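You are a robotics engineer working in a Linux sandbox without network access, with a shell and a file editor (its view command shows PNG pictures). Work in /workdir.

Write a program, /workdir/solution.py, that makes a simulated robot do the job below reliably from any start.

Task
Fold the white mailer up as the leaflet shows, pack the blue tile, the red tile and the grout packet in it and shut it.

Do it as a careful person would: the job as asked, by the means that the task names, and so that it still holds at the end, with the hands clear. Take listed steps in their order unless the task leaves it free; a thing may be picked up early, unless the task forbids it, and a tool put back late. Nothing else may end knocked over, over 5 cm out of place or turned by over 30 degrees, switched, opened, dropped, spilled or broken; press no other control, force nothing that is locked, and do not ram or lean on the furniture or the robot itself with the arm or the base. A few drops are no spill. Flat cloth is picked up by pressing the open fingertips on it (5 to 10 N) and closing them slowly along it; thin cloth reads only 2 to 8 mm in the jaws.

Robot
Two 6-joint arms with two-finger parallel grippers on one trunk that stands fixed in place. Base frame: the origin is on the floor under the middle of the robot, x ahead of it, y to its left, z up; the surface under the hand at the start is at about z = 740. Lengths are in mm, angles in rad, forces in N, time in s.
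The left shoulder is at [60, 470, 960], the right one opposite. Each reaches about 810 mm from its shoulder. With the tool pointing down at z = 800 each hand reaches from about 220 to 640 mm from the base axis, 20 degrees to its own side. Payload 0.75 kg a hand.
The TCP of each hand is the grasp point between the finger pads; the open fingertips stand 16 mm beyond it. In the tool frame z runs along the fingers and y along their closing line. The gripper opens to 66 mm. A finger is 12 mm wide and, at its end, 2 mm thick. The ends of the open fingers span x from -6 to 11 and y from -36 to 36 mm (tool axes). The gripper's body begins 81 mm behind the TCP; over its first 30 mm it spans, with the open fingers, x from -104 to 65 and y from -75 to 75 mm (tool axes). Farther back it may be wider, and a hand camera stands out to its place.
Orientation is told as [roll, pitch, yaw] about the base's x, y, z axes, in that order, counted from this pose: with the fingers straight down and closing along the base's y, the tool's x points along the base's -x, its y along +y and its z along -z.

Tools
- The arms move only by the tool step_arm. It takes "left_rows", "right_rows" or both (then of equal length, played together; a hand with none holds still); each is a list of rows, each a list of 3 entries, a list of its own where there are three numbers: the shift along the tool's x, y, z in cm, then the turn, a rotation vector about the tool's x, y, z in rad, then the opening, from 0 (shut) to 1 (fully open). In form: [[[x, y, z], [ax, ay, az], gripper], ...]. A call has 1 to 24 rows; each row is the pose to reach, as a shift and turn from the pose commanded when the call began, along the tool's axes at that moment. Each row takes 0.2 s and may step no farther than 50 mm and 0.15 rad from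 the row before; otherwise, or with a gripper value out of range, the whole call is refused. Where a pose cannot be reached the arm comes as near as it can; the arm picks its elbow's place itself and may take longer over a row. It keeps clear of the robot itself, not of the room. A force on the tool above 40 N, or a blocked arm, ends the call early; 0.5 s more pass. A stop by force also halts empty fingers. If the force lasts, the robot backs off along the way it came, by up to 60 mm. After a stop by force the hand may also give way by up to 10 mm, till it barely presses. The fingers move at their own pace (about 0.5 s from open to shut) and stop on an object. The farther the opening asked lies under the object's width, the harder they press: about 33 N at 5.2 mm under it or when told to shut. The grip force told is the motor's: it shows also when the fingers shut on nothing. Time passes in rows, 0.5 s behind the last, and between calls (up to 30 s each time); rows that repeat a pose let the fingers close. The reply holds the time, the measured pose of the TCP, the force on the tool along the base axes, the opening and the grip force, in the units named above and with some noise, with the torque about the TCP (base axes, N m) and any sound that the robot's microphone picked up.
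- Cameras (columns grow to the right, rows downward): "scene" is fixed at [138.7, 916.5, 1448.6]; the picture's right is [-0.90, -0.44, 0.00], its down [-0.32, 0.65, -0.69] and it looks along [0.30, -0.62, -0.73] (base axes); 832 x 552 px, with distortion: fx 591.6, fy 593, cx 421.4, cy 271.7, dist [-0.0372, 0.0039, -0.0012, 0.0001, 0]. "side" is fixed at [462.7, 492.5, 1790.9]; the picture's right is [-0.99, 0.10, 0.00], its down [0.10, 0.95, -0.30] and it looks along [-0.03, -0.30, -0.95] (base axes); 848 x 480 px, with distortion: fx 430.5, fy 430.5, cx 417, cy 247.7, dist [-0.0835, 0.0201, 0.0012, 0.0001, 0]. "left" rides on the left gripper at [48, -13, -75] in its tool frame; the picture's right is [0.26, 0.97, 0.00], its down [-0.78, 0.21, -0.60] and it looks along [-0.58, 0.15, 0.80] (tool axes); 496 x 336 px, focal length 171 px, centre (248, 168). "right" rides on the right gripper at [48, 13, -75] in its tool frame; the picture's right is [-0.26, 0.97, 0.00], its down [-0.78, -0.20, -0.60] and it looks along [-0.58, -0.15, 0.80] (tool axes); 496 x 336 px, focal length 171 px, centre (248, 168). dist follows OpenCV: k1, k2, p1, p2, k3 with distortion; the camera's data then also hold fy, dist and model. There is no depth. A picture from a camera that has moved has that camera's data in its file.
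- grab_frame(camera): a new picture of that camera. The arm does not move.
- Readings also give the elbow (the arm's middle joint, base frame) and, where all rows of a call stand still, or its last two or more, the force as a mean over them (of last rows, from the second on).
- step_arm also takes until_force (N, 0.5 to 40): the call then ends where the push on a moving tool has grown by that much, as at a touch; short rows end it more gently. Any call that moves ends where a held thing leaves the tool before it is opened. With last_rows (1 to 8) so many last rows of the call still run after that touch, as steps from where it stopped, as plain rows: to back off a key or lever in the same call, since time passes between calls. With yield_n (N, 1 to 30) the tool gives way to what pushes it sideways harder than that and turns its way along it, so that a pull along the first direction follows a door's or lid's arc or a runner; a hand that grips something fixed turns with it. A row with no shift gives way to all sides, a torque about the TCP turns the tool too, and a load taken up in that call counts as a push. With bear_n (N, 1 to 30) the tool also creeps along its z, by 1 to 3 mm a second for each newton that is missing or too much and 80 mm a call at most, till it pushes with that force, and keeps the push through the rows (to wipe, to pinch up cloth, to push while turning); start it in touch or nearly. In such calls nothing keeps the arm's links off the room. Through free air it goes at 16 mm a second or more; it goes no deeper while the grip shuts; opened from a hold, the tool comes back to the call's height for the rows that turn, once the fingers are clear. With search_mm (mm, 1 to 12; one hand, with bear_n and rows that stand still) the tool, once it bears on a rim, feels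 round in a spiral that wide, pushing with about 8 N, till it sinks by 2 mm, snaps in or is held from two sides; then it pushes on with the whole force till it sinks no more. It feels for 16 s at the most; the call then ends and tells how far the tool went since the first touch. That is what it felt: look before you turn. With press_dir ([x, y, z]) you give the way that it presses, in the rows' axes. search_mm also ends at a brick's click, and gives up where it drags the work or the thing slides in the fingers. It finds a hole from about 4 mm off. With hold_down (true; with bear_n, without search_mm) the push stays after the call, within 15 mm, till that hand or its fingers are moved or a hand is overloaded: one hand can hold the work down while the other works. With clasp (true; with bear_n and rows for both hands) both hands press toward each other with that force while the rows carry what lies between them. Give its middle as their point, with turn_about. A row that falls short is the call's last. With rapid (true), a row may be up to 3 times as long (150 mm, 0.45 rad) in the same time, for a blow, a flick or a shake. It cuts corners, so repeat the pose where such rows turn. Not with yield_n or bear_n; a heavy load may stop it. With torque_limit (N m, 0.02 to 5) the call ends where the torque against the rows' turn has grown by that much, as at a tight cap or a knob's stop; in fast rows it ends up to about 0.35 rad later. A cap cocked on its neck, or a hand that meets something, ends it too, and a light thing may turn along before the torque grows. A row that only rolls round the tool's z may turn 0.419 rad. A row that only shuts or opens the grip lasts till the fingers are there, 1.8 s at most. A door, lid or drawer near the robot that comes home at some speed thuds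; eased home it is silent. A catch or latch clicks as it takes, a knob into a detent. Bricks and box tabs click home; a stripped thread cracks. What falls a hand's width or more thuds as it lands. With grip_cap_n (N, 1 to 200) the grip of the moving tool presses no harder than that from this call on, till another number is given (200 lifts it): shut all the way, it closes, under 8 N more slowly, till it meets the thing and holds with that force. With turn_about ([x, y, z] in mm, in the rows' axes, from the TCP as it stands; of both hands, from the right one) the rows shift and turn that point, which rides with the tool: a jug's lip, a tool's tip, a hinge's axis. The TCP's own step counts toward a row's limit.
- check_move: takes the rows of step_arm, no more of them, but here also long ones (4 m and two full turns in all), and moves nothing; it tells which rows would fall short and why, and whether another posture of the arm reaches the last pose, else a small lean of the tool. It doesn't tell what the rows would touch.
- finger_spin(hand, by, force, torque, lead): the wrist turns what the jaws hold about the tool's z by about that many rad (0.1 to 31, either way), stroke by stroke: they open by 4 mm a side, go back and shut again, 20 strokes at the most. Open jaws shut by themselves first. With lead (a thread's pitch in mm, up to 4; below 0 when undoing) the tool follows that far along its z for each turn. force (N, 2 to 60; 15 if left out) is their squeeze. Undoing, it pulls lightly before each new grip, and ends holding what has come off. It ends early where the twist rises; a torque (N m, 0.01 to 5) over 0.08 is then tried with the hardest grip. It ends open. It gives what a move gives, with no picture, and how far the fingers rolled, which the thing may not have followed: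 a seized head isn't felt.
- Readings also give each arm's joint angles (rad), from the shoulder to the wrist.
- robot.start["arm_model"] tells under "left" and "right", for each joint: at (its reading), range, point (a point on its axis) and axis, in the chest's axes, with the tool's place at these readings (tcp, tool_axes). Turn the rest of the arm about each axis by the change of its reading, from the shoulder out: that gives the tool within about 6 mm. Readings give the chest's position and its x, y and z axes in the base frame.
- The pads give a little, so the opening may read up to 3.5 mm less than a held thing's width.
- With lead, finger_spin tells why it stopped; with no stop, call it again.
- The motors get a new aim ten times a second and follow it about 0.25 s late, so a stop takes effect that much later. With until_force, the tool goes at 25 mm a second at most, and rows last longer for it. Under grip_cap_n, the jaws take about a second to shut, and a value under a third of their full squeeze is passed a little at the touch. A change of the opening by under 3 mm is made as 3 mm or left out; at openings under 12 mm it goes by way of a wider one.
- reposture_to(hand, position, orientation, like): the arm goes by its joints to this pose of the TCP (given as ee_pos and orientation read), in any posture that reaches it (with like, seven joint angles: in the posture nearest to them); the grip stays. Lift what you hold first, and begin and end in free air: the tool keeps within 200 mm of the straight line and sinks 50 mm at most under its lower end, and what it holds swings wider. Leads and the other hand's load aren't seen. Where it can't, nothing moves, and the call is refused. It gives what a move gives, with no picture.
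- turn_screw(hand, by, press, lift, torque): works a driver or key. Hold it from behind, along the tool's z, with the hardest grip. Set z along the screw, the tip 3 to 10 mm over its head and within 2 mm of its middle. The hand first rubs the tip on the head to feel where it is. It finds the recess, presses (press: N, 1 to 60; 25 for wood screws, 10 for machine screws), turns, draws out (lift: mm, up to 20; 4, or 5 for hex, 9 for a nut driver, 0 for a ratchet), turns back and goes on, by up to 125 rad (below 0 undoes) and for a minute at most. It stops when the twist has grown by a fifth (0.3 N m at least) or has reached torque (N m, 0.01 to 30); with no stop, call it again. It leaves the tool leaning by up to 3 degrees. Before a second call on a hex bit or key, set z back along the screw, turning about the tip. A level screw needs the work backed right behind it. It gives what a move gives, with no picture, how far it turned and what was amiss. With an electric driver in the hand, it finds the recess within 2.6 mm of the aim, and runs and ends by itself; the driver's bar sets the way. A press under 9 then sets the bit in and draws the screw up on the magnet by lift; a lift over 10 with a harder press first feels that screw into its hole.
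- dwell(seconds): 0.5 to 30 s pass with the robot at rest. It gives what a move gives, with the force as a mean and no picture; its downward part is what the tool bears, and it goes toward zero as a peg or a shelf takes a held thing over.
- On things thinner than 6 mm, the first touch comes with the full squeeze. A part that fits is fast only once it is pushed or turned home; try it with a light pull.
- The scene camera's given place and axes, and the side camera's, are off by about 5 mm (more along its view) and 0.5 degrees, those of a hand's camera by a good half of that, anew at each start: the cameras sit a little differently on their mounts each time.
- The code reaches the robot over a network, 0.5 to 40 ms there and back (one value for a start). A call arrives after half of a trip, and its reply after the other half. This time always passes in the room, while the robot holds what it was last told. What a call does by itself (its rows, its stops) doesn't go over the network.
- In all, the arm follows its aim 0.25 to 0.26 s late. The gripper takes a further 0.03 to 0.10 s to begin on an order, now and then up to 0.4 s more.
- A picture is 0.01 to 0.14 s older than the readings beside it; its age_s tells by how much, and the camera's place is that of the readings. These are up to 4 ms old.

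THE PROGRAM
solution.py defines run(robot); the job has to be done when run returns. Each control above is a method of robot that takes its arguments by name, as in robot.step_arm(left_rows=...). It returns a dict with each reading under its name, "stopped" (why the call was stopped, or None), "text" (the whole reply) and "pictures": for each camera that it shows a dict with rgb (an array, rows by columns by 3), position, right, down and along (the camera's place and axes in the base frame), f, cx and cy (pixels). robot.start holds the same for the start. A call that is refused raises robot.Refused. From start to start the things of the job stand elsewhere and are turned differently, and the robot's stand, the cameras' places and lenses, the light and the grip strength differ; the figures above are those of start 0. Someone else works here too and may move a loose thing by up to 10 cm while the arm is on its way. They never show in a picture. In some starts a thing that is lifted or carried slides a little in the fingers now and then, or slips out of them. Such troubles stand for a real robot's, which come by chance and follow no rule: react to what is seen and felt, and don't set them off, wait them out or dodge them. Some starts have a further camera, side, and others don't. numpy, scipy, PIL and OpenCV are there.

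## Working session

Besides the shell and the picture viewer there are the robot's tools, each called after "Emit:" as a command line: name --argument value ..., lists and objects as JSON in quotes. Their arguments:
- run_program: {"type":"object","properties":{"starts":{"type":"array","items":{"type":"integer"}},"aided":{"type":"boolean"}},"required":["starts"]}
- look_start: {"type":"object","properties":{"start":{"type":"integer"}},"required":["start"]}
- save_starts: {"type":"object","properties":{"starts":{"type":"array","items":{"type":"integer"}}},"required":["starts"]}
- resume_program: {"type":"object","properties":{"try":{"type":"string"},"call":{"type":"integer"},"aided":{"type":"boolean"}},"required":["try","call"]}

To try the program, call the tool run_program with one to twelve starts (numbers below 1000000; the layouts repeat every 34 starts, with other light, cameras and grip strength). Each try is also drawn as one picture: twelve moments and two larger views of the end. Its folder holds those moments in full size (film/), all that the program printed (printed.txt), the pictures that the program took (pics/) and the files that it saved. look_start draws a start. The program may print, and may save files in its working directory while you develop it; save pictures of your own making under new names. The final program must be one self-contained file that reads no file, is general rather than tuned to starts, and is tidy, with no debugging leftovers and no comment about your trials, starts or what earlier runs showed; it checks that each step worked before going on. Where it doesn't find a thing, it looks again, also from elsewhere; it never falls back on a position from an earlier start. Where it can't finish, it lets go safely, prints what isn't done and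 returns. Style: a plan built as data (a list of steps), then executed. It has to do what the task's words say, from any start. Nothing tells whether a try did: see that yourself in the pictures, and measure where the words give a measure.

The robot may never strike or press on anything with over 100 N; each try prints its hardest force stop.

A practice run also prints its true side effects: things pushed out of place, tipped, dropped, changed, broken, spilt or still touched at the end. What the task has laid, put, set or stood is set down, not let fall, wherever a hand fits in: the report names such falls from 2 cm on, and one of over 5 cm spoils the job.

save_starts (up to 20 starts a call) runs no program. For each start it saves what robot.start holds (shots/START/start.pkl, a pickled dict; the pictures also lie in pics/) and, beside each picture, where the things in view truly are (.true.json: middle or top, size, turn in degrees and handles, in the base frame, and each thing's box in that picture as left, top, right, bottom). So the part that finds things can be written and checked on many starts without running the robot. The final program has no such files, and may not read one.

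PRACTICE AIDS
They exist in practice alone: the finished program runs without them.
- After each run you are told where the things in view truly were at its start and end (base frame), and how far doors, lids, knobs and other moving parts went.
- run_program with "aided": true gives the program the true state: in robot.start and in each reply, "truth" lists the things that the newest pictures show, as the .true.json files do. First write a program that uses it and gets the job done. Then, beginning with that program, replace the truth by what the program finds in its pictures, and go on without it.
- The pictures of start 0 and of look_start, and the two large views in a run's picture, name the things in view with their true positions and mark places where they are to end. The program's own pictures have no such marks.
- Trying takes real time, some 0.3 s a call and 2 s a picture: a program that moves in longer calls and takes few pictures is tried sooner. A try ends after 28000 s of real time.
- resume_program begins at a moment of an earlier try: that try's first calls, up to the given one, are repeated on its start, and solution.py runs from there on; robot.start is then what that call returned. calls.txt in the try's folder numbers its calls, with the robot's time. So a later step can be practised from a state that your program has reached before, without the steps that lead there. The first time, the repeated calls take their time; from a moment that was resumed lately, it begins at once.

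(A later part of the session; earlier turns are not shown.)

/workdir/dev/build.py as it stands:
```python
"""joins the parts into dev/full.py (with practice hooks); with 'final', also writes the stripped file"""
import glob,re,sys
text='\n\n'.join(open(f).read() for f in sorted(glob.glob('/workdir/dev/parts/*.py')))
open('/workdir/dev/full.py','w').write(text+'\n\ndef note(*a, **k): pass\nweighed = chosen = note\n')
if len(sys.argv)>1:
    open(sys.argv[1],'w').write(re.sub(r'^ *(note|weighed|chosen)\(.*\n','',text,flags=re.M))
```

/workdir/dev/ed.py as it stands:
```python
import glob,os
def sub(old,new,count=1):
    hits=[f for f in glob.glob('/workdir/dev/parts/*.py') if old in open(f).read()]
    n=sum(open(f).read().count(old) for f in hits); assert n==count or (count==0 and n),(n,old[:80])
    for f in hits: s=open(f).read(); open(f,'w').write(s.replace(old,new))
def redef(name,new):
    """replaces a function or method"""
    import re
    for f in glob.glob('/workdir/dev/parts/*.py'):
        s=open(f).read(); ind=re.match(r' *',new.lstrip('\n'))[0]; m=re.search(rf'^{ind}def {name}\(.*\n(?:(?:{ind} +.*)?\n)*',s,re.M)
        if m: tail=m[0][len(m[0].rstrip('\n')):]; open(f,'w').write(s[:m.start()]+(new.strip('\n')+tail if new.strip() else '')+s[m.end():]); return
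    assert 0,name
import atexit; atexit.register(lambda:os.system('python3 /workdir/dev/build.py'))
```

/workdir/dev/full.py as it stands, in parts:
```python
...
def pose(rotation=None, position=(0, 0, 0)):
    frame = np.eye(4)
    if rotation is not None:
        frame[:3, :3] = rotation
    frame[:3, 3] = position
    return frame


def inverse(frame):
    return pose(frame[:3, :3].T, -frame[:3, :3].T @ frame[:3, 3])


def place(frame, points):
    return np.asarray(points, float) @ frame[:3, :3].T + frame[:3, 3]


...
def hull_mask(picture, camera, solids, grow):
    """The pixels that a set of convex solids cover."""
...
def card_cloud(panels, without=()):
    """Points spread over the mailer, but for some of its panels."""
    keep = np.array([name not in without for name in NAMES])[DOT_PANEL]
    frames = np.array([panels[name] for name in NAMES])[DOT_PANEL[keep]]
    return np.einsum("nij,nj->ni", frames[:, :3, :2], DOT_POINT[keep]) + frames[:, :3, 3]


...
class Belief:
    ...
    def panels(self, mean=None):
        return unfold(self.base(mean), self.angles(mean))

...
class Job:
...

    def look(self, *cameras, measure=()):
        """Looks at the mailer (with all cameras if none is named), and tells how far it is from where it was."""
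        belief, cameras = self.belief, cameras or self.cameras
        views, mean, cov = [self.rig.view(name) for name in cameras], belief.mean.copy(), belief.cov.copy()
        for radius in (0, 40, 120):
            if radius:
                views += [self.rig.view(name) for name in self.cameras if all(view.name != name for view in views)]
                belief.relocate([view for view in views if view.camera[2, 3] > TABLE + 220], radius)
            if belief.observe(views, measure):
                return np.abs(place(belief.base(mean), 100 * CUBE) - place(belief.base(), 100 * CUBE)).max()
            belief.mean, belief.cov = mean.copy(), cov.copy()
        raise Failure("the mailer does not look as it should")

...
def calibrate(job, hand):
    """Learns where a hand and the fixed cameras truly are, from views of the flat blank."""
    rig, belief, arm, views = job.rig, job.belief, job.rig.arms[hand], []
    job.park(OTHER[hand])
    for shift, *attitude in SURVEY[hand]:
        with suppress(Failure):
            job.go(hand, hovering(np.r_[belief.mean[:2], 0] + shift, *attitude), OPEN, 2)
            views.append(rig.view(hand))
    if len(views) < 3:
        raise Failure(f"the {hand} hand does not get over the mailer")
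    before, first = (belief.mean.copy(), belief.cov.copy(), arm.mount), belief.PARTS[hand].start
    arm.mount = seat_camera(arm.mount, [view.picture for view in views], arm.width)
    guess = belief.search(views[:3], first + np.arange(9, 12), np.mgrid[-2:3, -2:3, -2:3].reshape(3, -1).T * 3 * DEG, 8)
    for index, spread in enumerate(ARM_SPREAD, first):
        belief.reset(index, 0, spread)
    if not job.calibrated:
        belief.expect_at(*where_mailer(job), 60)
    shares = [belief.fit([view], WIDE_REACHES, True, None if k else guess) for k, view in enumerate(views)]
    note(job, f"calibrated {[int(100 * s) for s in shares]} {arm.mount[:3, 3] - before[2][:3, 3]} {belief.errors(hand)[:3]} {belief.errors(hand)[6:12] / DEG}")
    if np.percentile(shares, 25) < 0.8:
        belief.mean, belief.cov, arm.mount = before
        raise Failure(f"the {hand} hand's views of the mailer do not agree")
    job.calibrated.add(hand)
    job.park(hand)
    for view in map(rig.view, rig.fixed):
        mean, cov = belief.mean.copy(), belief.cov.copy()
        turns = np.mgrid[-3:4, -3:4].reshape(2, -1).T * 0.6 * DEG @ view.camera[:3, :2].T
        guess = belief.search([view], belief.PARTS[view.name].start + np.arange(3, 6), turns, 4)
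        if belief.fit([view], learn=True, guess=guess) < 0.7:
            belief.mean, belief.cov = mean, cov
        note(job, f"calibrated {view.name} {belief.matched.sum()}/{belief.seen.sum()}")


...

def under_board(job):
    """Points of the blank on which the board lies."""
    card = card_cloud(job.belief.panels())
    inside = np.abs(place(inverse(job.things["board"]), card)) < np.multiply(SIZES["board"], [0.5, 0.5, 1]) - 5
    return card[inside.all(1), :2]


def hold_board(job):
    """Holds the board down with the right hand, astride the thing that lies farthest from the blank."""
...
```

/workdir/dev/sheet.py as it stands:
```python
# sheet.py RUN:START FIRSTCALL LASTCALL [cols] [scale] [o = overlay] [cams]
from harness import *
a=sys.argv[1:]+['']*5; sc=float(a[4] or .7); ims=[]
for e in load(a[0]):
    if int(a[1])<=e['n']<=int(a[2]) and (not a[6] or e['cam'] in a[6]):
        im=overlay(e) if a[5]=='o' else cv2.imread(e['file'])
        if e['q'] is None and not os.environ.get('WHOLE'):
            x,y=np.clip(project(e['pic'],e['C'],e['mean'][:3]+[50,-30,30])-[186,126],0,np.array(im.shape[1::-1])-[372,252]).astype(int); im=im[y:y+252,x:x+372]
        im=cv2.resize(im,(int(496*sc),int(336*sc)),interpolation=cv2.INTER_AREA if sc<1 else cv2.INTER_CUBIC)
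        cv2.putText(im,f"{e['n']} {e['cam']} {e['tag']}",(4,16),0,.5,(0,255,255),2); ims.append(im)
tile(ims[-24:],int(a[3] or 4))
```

```bash
cd /workdir; cat dev/parts/e_sides.py
```

```text
# ------------------------------------------------------------ rolled sides

INNER_HINGE, INNER_EDGE = 168.7, 235.0
FINGER_END = 2.3
# A hold on a side: which finger is below, its spot on the blank, the hand's yaw and tilt, and how far the wall goes.
Hold = namedtuple("Hold", "spin u v yaw tilt most")
LEFT_HOLDS = [Hold(spin, 205, 0, yaw, 50, most) for most, yaw, spin in product((128, 121, 114), (0, -15, -25), (-1, 1))]
RIGHT_HOLDS = [Hold(1, 194, -33, yaw, tilt, 90) for yaw in (16, 12, 20, 24, 8, 28, 4) for tilt in (50, 56, 62)]


def curled(side, outer, top):
    """The angles of one side's three creases, from its outer wall's and the two upper ones' together."""
    return {side + " outer": outer, side + " rim": top / 2, side + " inner": top / 2}


def side_angles(job, side):
    return job.angle(side + " outer"), job.angle(side + " rim") + job.angle(side + " inner")


def side_panels(side):
    return [name for name in NAMES if side in name and "wing" not in name] + ["floor"]


def on_side(job, side, way, outer, top, opening=0.0, tilt=None):
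    """The pose and opening with the lower fingertip on the outer face of a side's inner wall."""
    (spin, u, v, yaw, *_), s = way, SIDES[side]
    tilt = 90 - outer - top if tilt is None else tilt
    lie = turn(-s * (90 - tilt) * DEG * V)
    beneath = CARD / 2 + FINGER_END * max(np.sin((outer + top + tilt - 180) * DEG), 0)
    tip = place(job.local(side + " inner", curled(side, outer, top)), [s * u, v, -beneath])
    return job.at(tip, lie @ (compass(yaw) * [-s, 1, 1]), spin * lie[:, 2], pad(max(opening, CARD), -spin)), opening


def under_side(job, side, way, u, w, opening):
    """The pose with the lower fingertip at a place beside or under a side's edge."""
    tool, spot = on_side(job, side, way, 0, 90 - way.tilt)[0], place(job.belief.base(), [SIDES[side] * u, way[2], w])
    return pose(None, spot - place(tool, pad(opening, -way[0]))) @ tool


def reach_side(job, side, options, keys, opening, w):
    return job.approach(side, options, lambda way: [
        (under_side(job, side, way, *spot, opening), {}) for spot in ((255, w + 22), (240, w))] + [
        (on_side(job, side, way, *key)[0], curled(side, *key[:2])) for key in keys(way)],
        opening, side_panels(side), enough=8 if side == "left" else 20)


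def grip_side(job, side, way, outer, opening):
    """With a finger under a side's edge, lifts it a little and grips its inner wall by the faces."""
    rig, top = job.rig, 90 - way.tilt - outer
    rig.move(side, [on_side(job, side, way, outer, top, opening)], speed=8)
    note(job, "under", side, side)
    rig.move(side, [on_side(job, side, way, outer, top, narrower) for narrower in steps(opening, 14, 10)]
             + [(on_side(job, side, way, outer, top)[0], 14)])
    rig.grip(side, 0)
    note(job, "grip", side)
    job.expect(curled(side, outer, top))


def left_swing(way):
    """The outer wall's and the upper creases' angles as the left side is swung over and let back."""
    return [(12, 28), (28, 12), (way.most, 20), (sprung_back(way.most) - 4, 8)]


def crease_left_side(job):
    """Swings the left side over once, so that it rests steeply enough to shove the ears in."""
    rig = job.rig
    tip_flap(job, "left inner", INNER_EDGE - INNER_HINGE, (0, -10, 10), 30)
    way = reach_side(job, "left", LEFT_HOLDS, lambda way: np.linspace(*left_swing(way)[1:3], 6), 40, 3)
    keys = left_swing(way)
    rig.move("left", under_side(job, "left", way, 245, 3.3, 40), speed=8, rest=1)
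    rig.settle("left")
    rig.move("left", [under_side(job, "left", way, *spot, 40) for spot in ((230, 3.3), (215, 10))], speed=5)
    grip_side(job, "left", way, keys[0][0], 40)
    rig.move("left", [on_side(job, "left", way, *key) for key in between(keys, 6)])
    rig.grip("left", 24)
    job.back_off("left", 45)
    job.expect(curled("left", *keys[-1]))
    job.look(measure=["left outer", "left inner"])


def left_side_creased(job):
    return bent(job, "left outer", 42) or walls_held(job)


def astride(job, side, way, outer, top, tilt, spare=0.0, clear=0.0):
    """The pose and opening with one fingertip on a side's inner wall and the other behind its outer wall."""
    (spin, v, lean), s = way, SIDES[side]
    edge = place(job.local(side + " inner", curled(side, outer, top)), [s * INNER_EDGE, v, -CARD / 2 - clear])
    lie = max(outer + top, 114 - tilt) * DEG
    tip = edge - 22 * np.array([s * np.cos(lie), 0, np.sin(lie)])
    thick = FINGER_END * (outer + top < 180 - tilt)
    across = HALF_LENGTH + np.interp(top, [150, 170], [3.5, CARD / 2]) - s * tip[0]
    opening = np.clip(spare + across / np.cos(tilt * DEG) - thick, 0, OPEN)
    pointing = turn(lean * DEG * U) @ slant(tilt, -s * U)
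    return job.at(tip, pointing, spin * U, pad(opening + 2 * thick, -s * spin)), opening


def seat_side(job, side, way):
    """Squeezes a side's inner wall against the outer one and works it down; tells whether its tabs clicked."""
    rig, clicks = job.rig, job.rig.clicks

    def rocked(tilt):
        tool = astride(job, side, way, 90, 180, tilt)[0]
        return pose(None, place(rig.tool("left"), TIP) - place(tool, TIP)) @ tool

    squeezed = False
    with suppress(Failure):
        rig.move("left", [astride(job, side, way, 90, *key)[0] for key in ((166, -6), (169, -2), (174, 3), (180, 6))],
                 0, rest=2)
        squeezed = True
    for attempt in range(3):
        if attempt or not squeezed:
            rig.grip("left", 13, grip_cap_n=200)
            rig.move("left", astride(job, side, way, 90, 180, 6)[0], rest=1)
            rig.grip("left", 0)
        note(job, "squeezed", cam="left")
        if rig.arms["left"].width < 3:
            raise Failure(f"the {side} side is not between the fingers")
        rig.move("left", upright := rocked(-5), 0, 4)
        note(job, "rocked", cam="left")
        if rig.clicks < clicks + 2:
            rig.move("left", raised(upright, -7), 0, 3, rest=2, push=-15 * W, grip_cap_n=8)
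            note(job, "seated", cam="left")
            rig.move("left", rig.tool("left"), 0)
        if rig.clicks >= clicks + 2:
            return True
    return False


def lock_side(job, side, way, keys):
    """Rolls a side's inner wall down and seats its tabs in the floor."""
    job.rig.move("left", [astride(job, side, way, *key) for key in between(keys, 8)])
    note(job, "rolled", cam="left")
    clicked = seat_side(job, side, way)
    job.rig.grip("left", 30, grip_cap_n=200)
    job.back_off("left", 85)
    job.expect(curled(side, 90, 180) | {f"{side} {end} ear": 90 for end in ENDS}, 1)
    job.expect(UPRIGHT, 3)
    job.look(measure=[side + " inner"] if clicked else 2 * [side + " outer", side + " inner"])
    if sum(side_angles(job, side)) < 255:
        raise Failure(f"the {side} side does not stay rolled in")
    job.expect(curled(side, 90, 180), 1)
    job.locked.add(side)
    job.tippy = False


def roll_left_side(job):
    """The right fingers spread the walls a little, for the left hand to roll the left side in between them."""
    job.rig.grip("right", OPEN - 1.7, push={"right": -16 * W})
    first = np.minimum(side_angles(job, "left"), (90, 163))
    keys = [(outer, top, np.interp(outer + top, [60, 94, 138, 180, 225, 253], [50, 46, 45, 27, 6, -6]),
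             85 * np.cos(outer * DEG) * (first[1] > 45))
            for outer, top in np.maximum(first, [(0, 0), (70, 24), (88, 50), (90, 90), (90, 135), (90, 163)])]
    options = list(product((1, -1), (0, -15), (0, 12, 24)))
    way = job.approach("left", options, lambda way: [(astride(job, "left", way, *keys[0], 20)[0], {})] + [
        (astride(job, "left", way, *key)[0], curled("left", *key[:2])) for key in keys],
        astride(job, "left", options[0], *keys[0])[1], side_panels("left"))
    job.rig.move("left", [astride(job, "left", way, *keys[0])], speed=10)
    lock_side(job, "left", way, keys)


def leave_ears(job):
    rig = job.rig
    for push in (8, 4, 0):
        rig.move("right", rig.aimed("right"), push=-push * W)
    rig.move("right", raised(rig.aimed("right"), 8), speed=2)
    job.back_off("right", 10, 20)
    job.back_off("right", 60, 25)
    job.expect(dict.fromkeys(RIGHT_EARS, 75))
    job.expect(UPRIGHT, 3)
    job.look(measure=RIGHT_EARS)


def on_left_wall(job, way, w=20.0, tipped=0.0):
    """The pose in which the left hand grips the rolled left side from above, with the box tipped up on that side."""
    spin, lean = way
    tip = turn(-tipped * DEG * V)
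    return job.at(tip @ [2.5, 0, w] - HALF_LENGTH * U, tip @ slant(lean, V), spin * tip @ U)


def grip_left_wall(job):
    way = job.approach("left", product((-1, 1), (9, 12, 5, 18, 24)), lambda way: [
        (on_left_wall(job, way, *key), {}) for key in ((90, 0), (20, 0), (20, 12))], 30, side_panels("left"), enough=12)
    job.rig.move("left", on_left_wall(job, way), speed=15, rest=1)
    job.rig.grip("left", 0)
    return partial(on_left_wall, job, way, 20)


def right_swing(way):
    """Outer wall's angle, upper creases' angle, opening and hand's tilt, as a finger swings the right side over."""
    tilt = way.tilt
    return [(10, 20, OPEN, tilt), (50, 8, OPEN, tilt), (74, 12, OPEN, tilt), (88, 42, OPEN, tilt),
            (90, 66, 40, tilt), (90, 148 - tilt, 0, tilt)]


def take_right_side(job):
    """Tips the box by its left wall, for the right hand to get a finger under the right side."""
    rig, tipping = job.rig, grip_left_wall(job)
    job.ways["right"] = way = reach_side(job, "right", RIGHT_HOLDS, right_swing, OPEN, 20)
    rig.move("left", tipping(12), speed=3)
    note(job, "tilted", "left", "right")
    rig.move("right", [under_side(job, "right", way, u, 20, OPEN) for u in (248, 224)], speed=10)
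    rig.move("left", tipping(0), speed=3)
    grip_side(job, "right", way, 8, OPEN)
    rig.grip("left", 30)
    job.back_off("left", 70)
    job.look("left", "right", measure=["right inner"])
    if slope_of(job, "right inner") < 15:
        raise Failure("the right hand has not got the right side")


def raise_right_side(job):
    """Drags the right ears in with the left hand while the right one swings the outer wall up past them."""
    rig, hold = job.rig, job.ways["right"]
    way = job.approach("left", product((-55, -48), (10, 18, 3)), lambda way: [
        (on_ears(job, way, 0, *key)[0], {}) for key in ((30, 0), (0, 0), (0, 16))], 62, side_panels("right"))
    rig.move("left", [on_ears(job, way)], speed=8)
    rig.move("left", [on_ears(job, way)], push=-10 * W)
    rig.move("left", [on_ears(job, way, inward=16)], speed=4, push=-10 * W)
    note(job, "ears", "left", "left")
    keys = [(8, 82 - hold.tilt, 0), (10, 20, OPEN), (50, 8, OPEN), (72, 8, OPEN), (42, 4, OPEN)]
    for pair in zip(keys, keys[1:]):
        rig.move("right", [on_side(job, "right", hold, *key, hold.tilt) for key in between(pair, 8)])
        note(job, str(pair[1]), "right")
    rig.move("left", [on_ears(job, way, 0, 35, 16)], speed=12)
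    job.expect(curled("right", *keys[-1][:2]) | dict.fromkeys(RIGHT_EARS, 88))
    job.look("left", "right", measure=["right outer"])


def swing_right_side(job):
    """Pins the floor with the left hand while the right one swings the right side up and over."""
    rig, (outer, top) = job.rig, side_angles(job, "right")

    def tool(way, w):
        spin, v = way
        return job.at([-48, v, w], -W, spin * V)

    def keys(hold):
        return [(outer, top, OPEN, hold.tilt)] + [(max(a, outer), max(b, top), *rest)
                                                 for a, b, *rest in right_swing(hold)[1:]]

    if "right" not in job.ways:
        job.ways["right"] = job.approach("right", RIGHT_HOLDS, lambda way: [
            (on_side(job, "right", way, *keys(way)[0])[0] @ pose(None, [0, -8, -55]), {})] + [
            (on_side(job, "right", way, *key)[0], {}) for key in keys(way)], OPEN, side_panels("right"))
    way = job.approach("left", product((-1, 1), (-12, -22)), lambda way: [
        (tool(way, w), curled("right", 90, bend)) for w, bend in ((90, 0), (2, 60), (2, 90))], 0, ["floor"])
    rig.move("left", tool(way, 2), speed=20)
    rig.move("left", tool(way, 2), push=-7 * W)
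    note(job, "pinned")
    hold = job.ways["right"]
    rig.move("right", [on_side(job, "right", hold, *key) for key in between(keys(hold), 8)])
    note(job, "over", "right", "left")
    job.back_off("left", 85)
    job.expect(curled("right", *keys(hold)[-1][:2]) | dict.fromkeys(RIGHT_EARS, 90))
    job.look("left", "right", measure=["right outer", "right inner"])
    if min(side_angles(job, "right")) < 65:
        raise Failure("the right side did not swing over")


def roll_right_side(job):
    """The left hand takes the right side over from the right hand, and rolls it in."""
    rig, (outer, top) = job.rig, side_angles(job, "right")
    keys = [(outer, top + 10, -36, 20), (outer, top + 12, 14, 20), (90, 118, 14, 0), (90, 135, 6, 0), (90, 163, -6, 0)]
    way = job.approach("left", product((-1, 1), (18, 10, 26, 32), (12, 6, 0)), lambda way: [
        (astride(job, "right", way, *keys[0], 12)[0] @ pose(None, -20 * W), {})] + [
        (astride(job, "right", way, *key)[0], {}) for key in keys], OPEN, side_panels("right"), 2)
    rig.move("left", [astride(job, "right", way, *keys[0])], speed=8)
    note(job, "taken", "left", "left")
    job.back_off("right", 0, 8)
    job.back_off("right", 190)
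    rig.move("left", [astride(job, "right", way, *key) for key in between(keys[:2], 7)])
    note(job, "astride", "left", "left")
    lock_side(job, "right", way, keys[1:])
    job.work_place = BOX_PLACE
```

```bash
cd /workdir; grep -h "calibrated \[" runs/0[6-8]*/log.txt | sed 's/^[0-9]* calibrated //; s/\] .*/]/' | python3 -c "
import sys,numpy as np
L=[eval(l) for l in sys.stdin]
print(len(L)); 
for l in sorted(L,key=lambda l:np.percentile(l,25))[:16]: print(l)
"; cat dev/parts/f_pack.py
```

```text
115
[66, 84, 79, 74, 62]
[69, 85, 79, 75, 62]
[71, 92, 91, 82, 64]
[72, 85, 78, 73, 63]
[80, 98, 100, 74, 71]
[97, 84, 75, 97, 83, 91, 99]
[100, 84, 98, 100, 82, 84, 100]
[100, 84, 98, 100, 78, 87, 100]
[100, 84, 98, 100, 77, 87, 100]
[100, 84, 98, 100, 77, 89, 100]
[100, 80, 100, 94, 77, 98, 100]
[100, 84, 98, 100, 78, 91, 100]
[100, 85, 98, 98, 78, 91, 100]
[100, 85, 98, 100, 77, 92, 100]
[100, 90, 100, 97, 91, 93, 100]
[100, 83, 98, 100, 87, 97, 100]
# ----------------------------------------------------------------- packing

GRIP_FORCE = {"blue tile": 28, "red tile": 28, "grout packet": 12}
GRASPS = [(spin, lean, roll) for roll in both_ways(0, 8, 11) for lean in both_ways(0, 12, 24, 30, 36, 42, 48, 56)
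          for spin in (1, -1)]


def grasp(spin, lean, roll):
    """The tool's pose in a thing's frame, when it holds the thing across its width."""
    cant = turn(roll * DEG * U)
    height = 4 + 5 * abs(np.sin(lean * DEG)) + 25 * abs(np.sin(roll * DEG))
    return hand_pose(np.eye(4), height * W, cant @ slant(lean, U), cant @ (spin * V))


def berth(job, name):
    return job.belief.base() @ pose(about_z(90 * DEG), BERTHS[name])


def packed(job, name):
    """Whether a thing lies in the box, clear of where the wings and the tuck come down."""
    return name in job.things and all(covers(job.belief.base() @ pose(None, 5 * V), (168, 122), corner)
                                      for corner in place(job.things[name], block(name)))


def reaches(job, hand, tool, opening, points):
    rows = job.rig.posture(hand, [raised(tool, 45), tool])[0]
    return rows is not None and all(job.rig.gap(hand, q, opening, points) > 2 for q in rows)


def grips(job, hand, name, frame, ways):
    """Those of some ways of gripping a thing for which a hand has room at a place."""
    points = job.obstacles(without=[name, "board", "floor"])
    return [way for way in ways if reaches(job, hand, frame @ grasp(*way), SIZES[name][1], points)]


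def check_grip(job, hand, name):
    if abs(job.rig.arms[hand].width - SIZES[name][1] + 1) > 6:
        raise Slip(f"the {name} is not in the {hand} hand")


def pick_up(job, hand, name, way):
    """Lifts a thing, and tells whether it was still where it had been seen."""
    rig, first = job.rig, job.things[name]
    job.go(hand, raised(first, 45) @ grasp(*way), OPEN, 2, [first @ grasp(*way)])
    if not sight(job, name, [rig.view(hand)]):
        return find_things(job, name)
    if np.abs(place(first, block(name)) - place(job.things[name], block(name))).max() > 15:
        return False
    tool = job.things[name] @ grasp(*way)
    rig.move(hand, [raised(tool, 25), tool], speed=10, rest=1)
    rig.grip(hand, 0, grip_cap_n=GRIP_FORCE[name])
    note(job, "gripped", hand)
    del job.things[name]
    check_grip(job, hand, name)
    rig.arms[hand].load = inverse(grasp(*way)), SIZES[name]
    rig.move(hand, raised(tool, 45), speed=12)
    return True


def slid_by(job, hand, name):
    """How far a thing has slid along its length in the fingers."""
    held = job.rig.tool(hand) @ job.rig.arms[hand].load[0]
    frame, shown = fit_thing(name, [job.rig.view(hand, load=False)], held)
    note(job, f"held {shown:.2f} {(inverse(held) @ frame)[:2, 3]}", hand, thing=(name, frame))
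    along, across = (inverse(held) @ frame)[:2, 3]
    return along if shown > 0.3 and abs(across) < 5 and abs(along) > 3 else 0.0


def set_down(job, hand, name, way, goal, drop):
    """Takes a held thing over the place that a function gives, and lowers it by so much until it stands."""
    rig = job.rig
    for _ in range(4):
        job.go(hand, raised(goal(), drop) @ grasp(*way), 0, 2, [goal() @ grasp(*way)])
        rig.settle(hand)
        check_grip(job, hand, name)
        if in_mailer(job, goal()[:2, 3]) and job.look(hand, *rig.fixed) > 15:
            continue
        tool = goal() @ pose(None, -slid_by(job, hand, name) * U) @ grasp(*way)
        rig.move(hand, [raised(tool, drop), raised(tool, 6)], speed=14)
        rig.move(hand, raised(tool, -1.5), speed=4, rest=1)
        note(job, "down", hand)
        if rig.miss(hand)[2] > -9:
            rig.arms[hand].load, job.last_seen[name] = None, tool[:2, 3]
            rig.grip(hand, SIZES[name][1] + 6)
            rig.move(hand, raised(tool, drop), speed=20, rest=1, grip_cap_n=200)
            return sight(job, name, [rig.view(hand)])
        rig.move(hand, raised(tool, drop), speed=14)
    raise Failure(f"the {name} does not go down")


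def carry(job, hand, name, ways, goal, drop):
    job.park(OTHER[hand])
    way = job.roomiest(hand, ways, lambda way: [(raised(goal(), h) @ grasp(*way), {}) for h in (drop, 0)],
                       SIZES[name][1] + 4, ["floor", *SIZES], enough=5)
    if pick_up(job, hand, name, way):
        set_down(job, hand, name, way, goal, drop)


def draw_nearer(job, name):
    """Hooks the shut fingers over the far edge of a thing and draws it nearer, or else takes the box out of the way."""
    rig, frame, points = job.rig, job.things[name], job.obstacles(without=[name, "board"])
    away = unit(np.r_[frame[:2, 3] - [330, 0], 0])
    for veer, tilt, hand, spin in product(both_ways(0, 35), (0, 20, 30, 40, 50, 60, 68), SIDES, (1, -1)):
        radial = unit(np.r_[frame[:2, 3] - rig.arms[hand].shoulder[:2], 0])
        outward = about_z(veer * DEG) @ unit(away + radial)
        reach = np.min(np.divide(SIZES[name], 2) / np.maximum(np.abs(outward @ frame[:3, :3]), 1e-6))
        tool = hand_pose(np.eye(4), place(frame, SIZES[name][2] * W) + reach * outward, slant(tilt, radial),
                         spin * np.cross(W, radial), TIP + [7 * spin, 0, -11])
        shift = pose(None, -45 * outward)
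        if reaches(job, hand, tool, 0, points) and reaches(job, hand, shift @ tool, 0, points):
            job.park(OTHER[hand])
            job.go(hand, raised(tool, 45), 0, 0, [tool])
            rig.move(hand, pose(None, 5 * outward) @ tool, speed=10)
            rig.move(hand, [shift @ tool, raised(shift @ tool, 45)], speed=6)
            note(job, "drawn", hand, hand)
            return find_things(job, name)
    if job.work_place == SIDE_PLACE:
        raise Failure(f"the {name} is out of reach")
    job.work_place = SIDE_PLACE
    return slide_mailer(job)


def relay(job, name, onward):
    """Brings a thing to a free place from which the left hand can take it in one of some ways."""
    points = job.obstacles(without=[name])
    spots = [lying_at(x, y, yaw * DEG) for y in (*both_ways(0, 30, 60, 80, 100), 115, -130, -160)
             for x in (350, 380, 320, 410, 295, 440) for yaw in both_ways(90, 120, 60, 150)]
    spots = [spot for spot in spots
             if box_distance(place(inverse(spot), points), np.zeros(3), np.array([SIZES[name][0] / 2, 36, 300])) > 12]
    for hand in SIDES:
        picks = grips(job, hand, name, job.things[name], GRASPS)[:4]
        for spot in spots:
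            if (puts := grips(job, hand, name, spot, picks)) and grips(job, "left", name, spot, onward):
                return carry(job, hand, name, puts, spot.copy, 45)
    draw_nearer(job, name)


def pack(job, name):
    """Brings a thing into the box with the left hand, by way of the right one if it lies too far off."""
    find_things(job, *(other for other in GOODS if not packed(job, other)))
    for _ in range(8):
        if name not in job.things:
            find_things(job, name)
        if packed(job, name):
            job.work_place = BOX_PLACE
            return
        walls = job.obstacles(without=["floor", *SIZES])
        onward = [way for way in product((1, -1), both_ways(0, 10, 20), (0,))
                  if reaches(job, "left", berth(job, name) @ grasp(*way), 54, walls)]
        for _ in range(2):
            job.things[name] = job.things[name] @ pose(about_z(np.pi))
            if ways := grips(job, "left", name, job.things[name], onward):
                carry(job, "left", name, ways, partial(berth, job, name), 90 - BERTHS[name][2])
                break
        else:
            relay(job, name, onward)
```

```bash
cd /workdir; cat dev/parts/g_shut.py
```

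```text
# ---------------------------------------------------------------- shutting

TUCK_HINGE = 248.2
WINGS = ["left wing", "right wing"]
SHUT_FINGERS = np.concatenate([np.linspace(*finger_cuts(0, side)[0:3:2], 20).reshape(-1, 3) for side in (1, -1)])


def against(job, name, angles, spot, pointing, closing, clear=0.0):
    """The pose in which the shut fingers, their tips at a spot of a panel, touch its outer face."""
    frame = job.belief.base() @ job.local(name, angles)
    tool = job.at(place(job.local(name, angles), [*spot, 0]), pointing, closing)
    skin = place(inverse(frame) @ tool, SHUT_FINGERS)
    depth = skin[panel_at(skin[:, :2]) == NAMES.index(name), 2].max()
    return pose(None, -frame[:3, 2] * (depth + CARD / 2 + clear)) @ tool


def on_left_wing(job, way, wing, lid, out=0.0):
    bias, spin = way
    frame = job.local("left wing", {"left wing": wing, "lid": lid})
    return job.at(place(frame, [-130, 210, 0]), frame[:3, :3] @ compass(-np.interp(wing, [5, 80], [20, bias])),
                  spin * frame[:3, 2], TIP + out * W)


def on_right_wing(job, way, wing, lid, opening=0.0, out=0.0):
    """The pose and opening with a fingertip on the right wing's outer face, turned with it as far as the arm gets."""
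    most, bias, spin = way
    spot = place(job.local("right wing", {"right wing": wing, "lid": lid}), [128, 205, -CARD / 2])
    lie = job.local("right wing", {"right wing": min(wing, most), "lid": min(lid, 0)})[:3, :3]
    return job.at(spot, lie @ compass(180 + bias), spin * lie[:, 2], pad(max(opening, CARD), -spin) + out * W), opening


def fold_left_wing(job):
    """Grips the left wing, folds it square and steers the lid upright by it."""
    def keys():
        return [(job.angle("left wing"), job.angle("lid")), (max(job.angle("left wing"), 40), -5), (93, -5)]

    job.ways["left"] = way = job.approach("left", product((68, 62, 74), (1, -1)), lambda way: [
        (on_left_wing(job, way, *keys()[0], 45), {})] + [
        (on_left_wing(job, way, *key), {"left wing": key[0], "lid": key[1]})
        for key in between(keys() + [(93, 35)], 25)], 30, ["left wing"])
    job.rig.move("left", on_left_wing(job, way, *keys()[0]), speed=10)
    job.rig.grip("left", 0, grip_cap_n=8)
    job.rig.move("left", [on_left_wing(job, way, *key) for key in between(keys(), 5)])
    job.expect({"left wing": 93, "lid": -5})
    job.look("right", *job.rig.fixed, measure=["lid", "left wing"])
    if not bent(job, "left wing", 80):
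        raise Failure("the left wing did not fold")


def fold_right_wing(job):
    """Grips the right wing and folds it part way, and pushes it square with one finger."""
    def keys(way):
        first, lid = job.angle("right wing"), job.angle("lid")
        return [(first, lid, 0), (max(first, way[0]), lid, 0), (max(first, way[0]) + 4, lid, 30), (94, lid, 30)]

    job.ways["right"] = way = job.approach("right", product((62, 55, 48), (20, 10, 30), (1, -1)), lambda way: [
        (on_right_wing(job, way, *keys(way)[0], 45)[0], {})] + [
        (on_right_wing(job, way, *key)[0], {"right wing": key[0], "lid": key[1]})
        for key in keys(way) + [(94, 40, 30)]], 30, ["right wing"], enough=10)
    job.rig.move("right", on_right_wing(job, way, *keys(way)[0])[0], speed=10)
    job.rig.grip("right", 0, grip_cap_n=8)
    job.rig.move("right", [on_right_wing(job, way, *key) for key in between(keys(way)[:2], 5)])
    note(job, "part", "right", "right")
    job.rig.move("right", [on_right_wing(job, way, *key) for key in between(keys(way)[1:], 5)], grip_cap_n=200)
    note(job, "folded", "right", "right")
    job.expect({"right wing": 94})
    job.look("right", *job.rig.fixed, measure=["right wing"])
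    if not bent(job, "right wing", 84):
        raise Failure("the right wing did not fold")


def lower_wings(job):
    """Both hands lower the lid until its wings are inside the walls."""
    rig, lids = job.rig, steps(-5, 36, 3)
    rig.play({"left": rig.line("left", [(on_left_wing(job, job.ways["left"], 93, lid), 0) for lid in lids]),
              "right": rig.line("right", [on_right_wing(job, job.ways["right"], 94, lid, 30) for lid in lids])})
    note(job, "lowered", "right", "right")
    job.back_off("right", 55)
    job.expect({"lid": lids[-1], "right wing": 88})
    job.look("right", *rig.fixed, measure=["lid", "right wing"])


def wings_inside(job):
    return shut(job) or bent(job, "lid", 28) and all(bent(job, wing, 84) for wing in WINGS)


def fold_tuck(job):
    """The right hand grips the tuck from the side, relieves the left hand and folds the tuck square."""
    rig = job.rig

    def keys():
        return [(job.angle("tuck"), job.angle("lid")), (max(job.angle("tuck"), 20), 42), (90, 42)]

    def tool(way, tuck, lid, out=0.0):
        bias, spin = way
        frame = job.local("tuck", {"tuck": tuck, "lid": lid})
        return job.at(place(frame, [69, TUCK_HINGE + 35, 0]), frame[:3, :3] @ compass(180 + bias),
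                      spin * frame[:3, 2], TIP + out * W)

    way = job.approach("right", product((0, -12), (1, -1)), lambda way: [(tool(way, *keys()[0], 40), {})] + [
        (tool(way, *key), {"tuck": key[0], "lid": key[1]}) for key in between(keys(), 25)],
        28, ["tuck", "right wing"], 2)
    rig.move("right", tool(way, *keys()[0]), speed=10)
    rig.grip("right", 0, grip_cap_n=15)
    if "left" in job.ways:
        rig.grip("left", 24, grip_cap_n=200)
        job.back_off("left", 85)
    rig.move("right", [tool(way, *key) for key in between(keys(), 6)])
    job.expect({"tuck": 90, "lid": 42, "left wing": 88})
    job.look(measure=["lid", "tuck", *WINGS])
    if not (wings_inside(job) and bent(job, "tuck", 70)):
        raise Failure("the tuck did not fold")


def tuck_in(job):
    """The left hand pinches the lid and the tuck towards each other, and lowers the tuck behind the front wall."""
    rig = job.rig

    def tool(way, tuck, lid, spare=0.0):
        spin, lean = way
        back, front = (place(job.local(name, {"tuck": tuck, "lid": lid}), [0, TUCK_HINGE + v, -CARD / 2])
                       for name, v in (("lid", -37), ("tuck", 40)))
        span = back - front
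        return (job.at(front + span / 2, turn(lean * DEG * unit(span)) @ np.cross(span, U), spin * span),
                min(np.linalg.norm(span) + spare, OPEN))

    keys = [(job.angle("tuck"), job.angle("lid")), (118, 45), (118, 60), (108, 68)]
    way = job.approach("left", product((1, -1), (0, -15)), lambda way: [(raised(tool(way, *keys[0])[0], 50), {})] + [
        (tool(way, *key)[0], {"tuck": key[0], "lid": key[1]}) for key in keys[:-1]], OPEN, ["tuck", "lid"], 2)
    keys[0] = job.angle("tuck") + 3, job.angle("lid")
    rig.move("left", [tool(way, *keys[0], 12)], speed=10, rest=1)
    rig.grip("left", tool(way, *keys[0])[1])
    rig.grip("right", 8, grip_cap_n=200)
    job.back_off("right", 70)
    note(job, "taken", cam="right")
    for pair in zip(keys, keys[1:]):
        rig.move("left", [tool(way, *key) for key in between(pair, 4)])
        note(job, f"tuck {pair[1]}")
    rig.grip("left", tool(way, *keys[-1], 6)[1])
    job.back_off("left", 60)
    job.expect({"tuck": 104, "lid": 68})
    job.look(measure=["lid", "tuck", *WINGS])


def tuck_inside(job):
    edge = place(job.local("tuck"), [0, 312, 0])
    return shut(job) or wings_inside(job) and edge[1] > -HALF_WIDTH - 2 and edge[2] < HEIGHT - 3


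def press_lid(job):
    rig = job.rig

    def tool(closing, lid, clear=0.0):
        return against(job, "lid", {"lid": lid}, [0, TUCK_HINGE - 19], -W, compass(closing), clear)

    way = job.approach("left", (90, 270, 180, 0), lambda way: [
        (tool(way, job.angle("lid"), 35), {}), (tool(way, 90), {"lid": 90})], 0, ["lid", "tuck", "front"])
    rig.move("left", [tool(way, lid) for lid in steps(job.angle("lid"), 90, 2)], speed=8)
    note(job, "down")
    rig.move("left", tool(way, 90), push=-14 * W * (rig.miss("left")[2] > -6), rest=2)
    note(job, "pressed", "left", "right")
    job.lid_home = rig.miss("left")[2] > -3
    rig.move("left", tool(way, 90, 50), speed=10, rest=5)
    job.expect({"lid": 90, "tuck": 90}, 2)
    job.look(measure=["lid", "tuck", *WINGS])


def shut(job):
    """Whether the lid was felt to go home, and neither it nor a flap is seen to stand out."""
    return job.lid_home and bent(job, "lid", 82) and all(bent(job, flap, 60) for flap in ("tuck", *WINGS))
```

```bash
cd /workdir/dev; cp -r parts parts_080; cat > /tmp/e1.py <<'EOF'
from ed import *
sub('''def under_board(job):
    """Points of the blank on which the board lies."""
    card = card_cloud(job.belief.panels())
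    inside = np.abs(place(inverse(job.things["board"]), card)) < np.multiply(SIZES["board"], [0.5, 0.5, 1]) - 5
    return card[inside.all(1), :2]


''','')
sub('under_board(job)','job.under_board()',5)
sub('''    def look(self, *cameras, measure=()):''','''    def under_board(self):
        """Points of the blank on which the board lies."""
        card, board = card_cloud(self.belief.panels()), self.things.get("board", pose())
        return card[(np.abs(place(inverse(board), card)) < np.multiply(SIZES["board"], [0.5, 0.5, 1]) - 5).all(1), :2]

    def view(self, name):
        """A new view of the mailer, in which the board counts as hiding what it lies on."""
        view = self.rig.view(name)
        view.hidden |= hull_mask(view.picture, view.camera,
                                 [CUBE * 12 + [x, y, TABLE + 10] for x, y in self.under_board()], 3)
        return view

    def look(self, *cameras, measure=()):''')
sub('views, mean, cov = [self.rig.view(name) for name in cameras]','views, mean, cov = [self.view(name) for name in cameras]')
sub('views += [self.rig.view(name) for name in self.cameras if','views += [self.view(name) for name in self.cameras if')
sub('views.append(rig.view(hand))','views.append(job.view(hand))')
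sub('if np.percentile(shares, 25) < 0.8:','if np.mean(shares) < 0.8:')
sub('for view in map(rig.view, rig.fixed):','for view in map(job.view, rig.fixed):')
EOF
PYTHONPATH=. python3 /tmp/e1.py; cd ..; sed -n '/MARK lay_lid_back/,$p' runs/080_start3061/log.txt | cut -c1-230 | head -30
```

```text
256 MARK lay_lid_back t=431 real 587
260 look l 128/154  rfe~95/99 | F=88 rfe=99 lfe=86
263 PRINT Could not roll in the left side: injected at rolled @note:47 < lock_side:1759 < roll_left_side:1785 | lo=90 lfe=90 lr=103 li=60
270 look lrsi 780/949 F:89 B:91 L:-43 T:-0 ro:1 ri:0 rw:1 rfe:100 rbe:103 lo:69 li:30 lw:1 lfe:89 lbe:89  | lfe=87
273 look l 106/145  lo~69/56 li~60/85 | lo=56 lr=57 li=28
  > 275 stopped in row 11 (left hand): the force on the tool passed its limit at 57 N (the readings are from after the stop); the commanded pose is now the me
277 PRINT Could not roll in the left side: stopped in row 11 (left hand): the force on the tool passed its limit at 57 N (the readings are from after the stop); the commanded pose is now the measured one @send:957 < play:933 < mov
279 chose 1 (0, -1)
283 floor L [-2  5  1] miss [1.8 0.2 0.5] g 0.0 F [ 1  5 14] | F=83 lo=55 lfe=83
289 look lrsi 808/928 F:53 B:39 L:-40 T:0 ro:0 ri:0 rw:1 rfe:67 rbe:73 lo:54 li:37 lw:1 lfe:74 lbe:73 li~75/2 | B=39 F=53 rbe=73 rfe=65 lbe=73 lfe=74
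291 look r 152/165  li~75/2 | 
294 pinned R [206   7   2] miss [-0.6 -6.8 -1. ] g 64.0 F [-2 -1 22] | 
302 look lrsi 1264/1388 F:53 B:39 L:-40 T:-0 ro:0 ri:0 rw:1 rfe:65 rbe:73 lo:55 li:38 lw:1 lfe:76 lbe:73 li~76/71 | lr=70
302 MARK pin_blank t=533 real 801
305 look l 172/206  li~76/71 | 
307 most L [-35 -28  63] miss [-0.4  2.3  0.5] g 66.0 F [-2 -7  1] | F=91 lo=50 lfe=89
312 look lr 234/278 F:93 li~75/70 | lo=49 y=265
312 route [364.  266.3 -97.1] to [360. 260. -94.] | 
313 slid L [-23 -62  59] miss [ 0.6 -1.  -0.8] g 1.5 F [ 2  6 -3] | x=356 y=260 yaw=-94 tilt=2
316 look lsi 637/726  li~75/70 | 
318 look r 176/258  li~75/70 | 
321 pressed R [81  1 82] miss [-0.2 -0.9  1.1] g 63.1 F [ 5 -2 14] | ro=2 rfe=68 x=358
325 LOST lr 171/319 F:91  | 
327 look lrsi 707/907 F:91  | 
327 MARK stand_front_wall t=579 real 871
327 chose 0 None
327 PRINT Could not stand the walls up: the left hand has no room to work @roomiest:1181 < approach:1188 < raise_wall:1522 < stand_back_wall:1586 | 
332 floor L [-21   3   0] miss [1.  1.8 2. ] g 0.0 F [-1  0 10] | ro=0 rfe=61 tilt=0
338 look lrsi 762/867 F:53 B:38 L:-39 T:0 ro:-0 ri:0 rw:1 rfe:58 rbe:75 lo:48 li:38 lw:1 lfe:74 lbe:72 li~75/70 | F=53 rfe=57 lfe=74
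340 look r 162/182  li~75/70 | 
```

```bash
cd /workdir; sed -n '/MARK leave_ears/,$p' runs/080_start3062/log.txt | cut -c1-230 | head -18; echo; sed -n '/injected at rolled/,$p' runs/080_start3064/log.txt | cut -c1-200 | head -24
```

```text
339 MARK leave_ears t=565 real 827
341 look l 142/181   | 
346 look r 244/268   | 
348 tilted L [-97  -1  21] miss [-0.8  0.7 -0.7] g 5.2 F [1 2 0] | tilt=11
352 under R [177 -31  52] miss [-2.1 -2.2  0.5] g 64.5 F [ 8 -4  4] | ro=9 rr=6 ri=6 tilt=0
354 grip R [190 -33  24] miss [ 0.4  0.2 -0.8] g 0.8 F [-3  1  6] | rr=9 ri=10 B=89 y=248
358 look lr 401/476 ri:9  | 
358 MARK take_right_side t=592 real 866
358 PRINT Could not raise the right side: injected after take_right_side @ | 
367 LOST lrsi 356/1485 L:-60 T:-0 ro:15 ri:9 rw:3 rfe:-1 rbe:36 lw:105 ro~15/4 rbe~36/74 rfe~-1/77 ri~18/6 d~18,67 | ro=4 rr=3 ri=3 x=339 y=181 tilt=24
367 LOST lrsi 503/1474 L:-60 T:0 ro:30 ri:9 rw:0 rfe:76 rbe:73 lw:0 ro~30/4 ri~18/6 d~-8,-56 | 
367 LOST lrsi 513/1473 L:-60 T:0 ro:30 ri:9 rw:-0 rfe:76 rbe:73 lw:0 ro~30/4 ri~18/6 | 
372 LOST lrsi 345/1524 L:-59 T:0 ro:15 ri:9 rw:1 rfe:76 rbe:39 lw:104 ro~15/4 rbe~39/74 ri~19/6 d~10,56 | tilt=26
372 LOST lrsi 471/1338 L:-61 T:-0 ro:30 ri:9 rw:1 rfe:77 rbe:73 lw:-0 ro~30/4 ri~19/6 d~-5,-58 | 
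372 LOST lrsi 475/1339 L:-61 T:-0 ro:30 ri:9 rw:2 rfe:77 rbe:73 lw:-0 ro~30/4 ri~19/6 | 
374 LOST l 16/181  ri~19/6 d~7,58 | 
377 LOST lrsi 296/1186  ri~19/6 d~-10,-49 | 
377 LOST lrsi 304/1182  ri~19/6 | 

341 PRINT Could not roll in the right side: injected at rolled @note:47 < lock_side:1759 < roll_right_side:1900 | ro=89 rr=100 ri=63 yaw=-93
350 look lrsi 1366/1709 L:-42 T:-0 ro:48 ri:48 rw:0 rfe:88 rbe:87 lw:1 ri~96/86 | rr=55 ri=31 L=-42 x=346 y=264
352 look r 312/413  ri~95/86 | rfe=88 ro=48 rbe=87
355 look l 82/110  ri~95/86 | 
357 pinned L [-50 -14   1] miss [1.8 1.8 0.9] g 0.0 F [-1  0  8] | 
359 over R [ 65 -34  75] miss [ 0.8  0.9 -3.2] g 0.0 F [-17   8  -6] | ro=47 rr=74 ri=39
362 look lr 342/459 ro:93 ri:54 ro~93/47 ri~108/113 | 
362 MARK swing_right_side t=629 real 903
365 look l 70/107  ro~94/46 | rr=72
367 taken L [75 21 70] miss [ 2.9  0.8 -0.6] g 65.7 F [-4 -7  3] | 
371 astride L [82 27 40] miss [-0.2  1.1 -0.8] g 65.7 F [-6 -5  3] | rfe=84 ro=9 rr=97 ri=51 rbe=84 y=277 yaw=-89
373 rolled L [88 30 35] miss [-0.2 -4.2 -6.9] g 21.5 F [3 4 6] | rfe=79 rr=95 ri=45 rbe=79 x=371 y=294 yaw=-101 tilt=8
375 squeezed L [90 34 33] miss [ 3.7 -7.6 -9.1] g 19.9 F [-11  -8  16] | rfe=84 rr=102 rbe=84 x=375 y=288
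377 rocked L [91 34 35] miss [-1.7 -0.7 -1.8] g 1.3 F [7 7 0] | ro=1 rr=105 ri=49 y=274 tilt=0
379 seated L [85 33 21] miss [4.3 0.8 5.4] g 3.2 F [ 5  6 13] | rfe=88 ri=61 rbe=90 B=91
384 squeezed L [94 26 24] miss [-0.3 -0.3  0.7] g 0.8 F [-6 -6  3] | rfe=80 ro=11 rr=61 ri=32 rbe=105 L=-40 x=329 y=247 yaw=-75 tilt=5
384 PRINT Could not roll in the right side: the right side is not between the fingers @seat_side:1744 < lock_side:1760 < roll_right_side:1900 | 
393 LOST lrsi 567/1597 L:-49 T:30 ro:-0 ri:78 rw:22 rfe:89 rbe:81 lw:31 ri~156/93 rw~22/0 lbe~94/90 L~-49/-40 lw~31/0 T~30/-1 d~15,10 | y=252 yaw=-77 tilt=0
393 look lrsi 1301/1513 L:-41 T:-1 ro:12 ri:47 rw:-0 rfe:81 rbe:84 lw:1 lbe~94/90 d~-15,-10 | 
396 look l 131/172   | rbe=84
398 route [334.  255.2 -76.9] to [360. 260. -94.] | y=254
399 slid L [-90  53  19] miss [-0.1  0.3  0.7] g 5.3 F [-4 -7  3] | x=354 y=259 yaw=-95
402 look lsi 554/607   | 
407 look lsi 679/767   | 
```

```bash
cd /workdir/dev; python3 sheet.py 80:3062 355 372 3 0.8 o right,scene,left; grep -n "" ../runs/080_start3062/calls.txt | sed -n 355,368p | cut -c1-200
```

```text
355:355 590.4 s step_arm
356:356 591.9 s step_arm
357:357 592.0 s grab_frame
358:358 592.0 s grab_frame
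359:359 593.6 s step_arm
360:360 595.5 s step_arm
361:361 596.4 s step_arm
362:362 598.1 s step_arm
363:363 602.5 s step_arm
364:364 602.5 s grab_frame
365:365 602.5 s grab_frame
366:366 602.6 s grab_frame
367:367 602.6 s grab_frame
368:368 636.1 s step_arm
```

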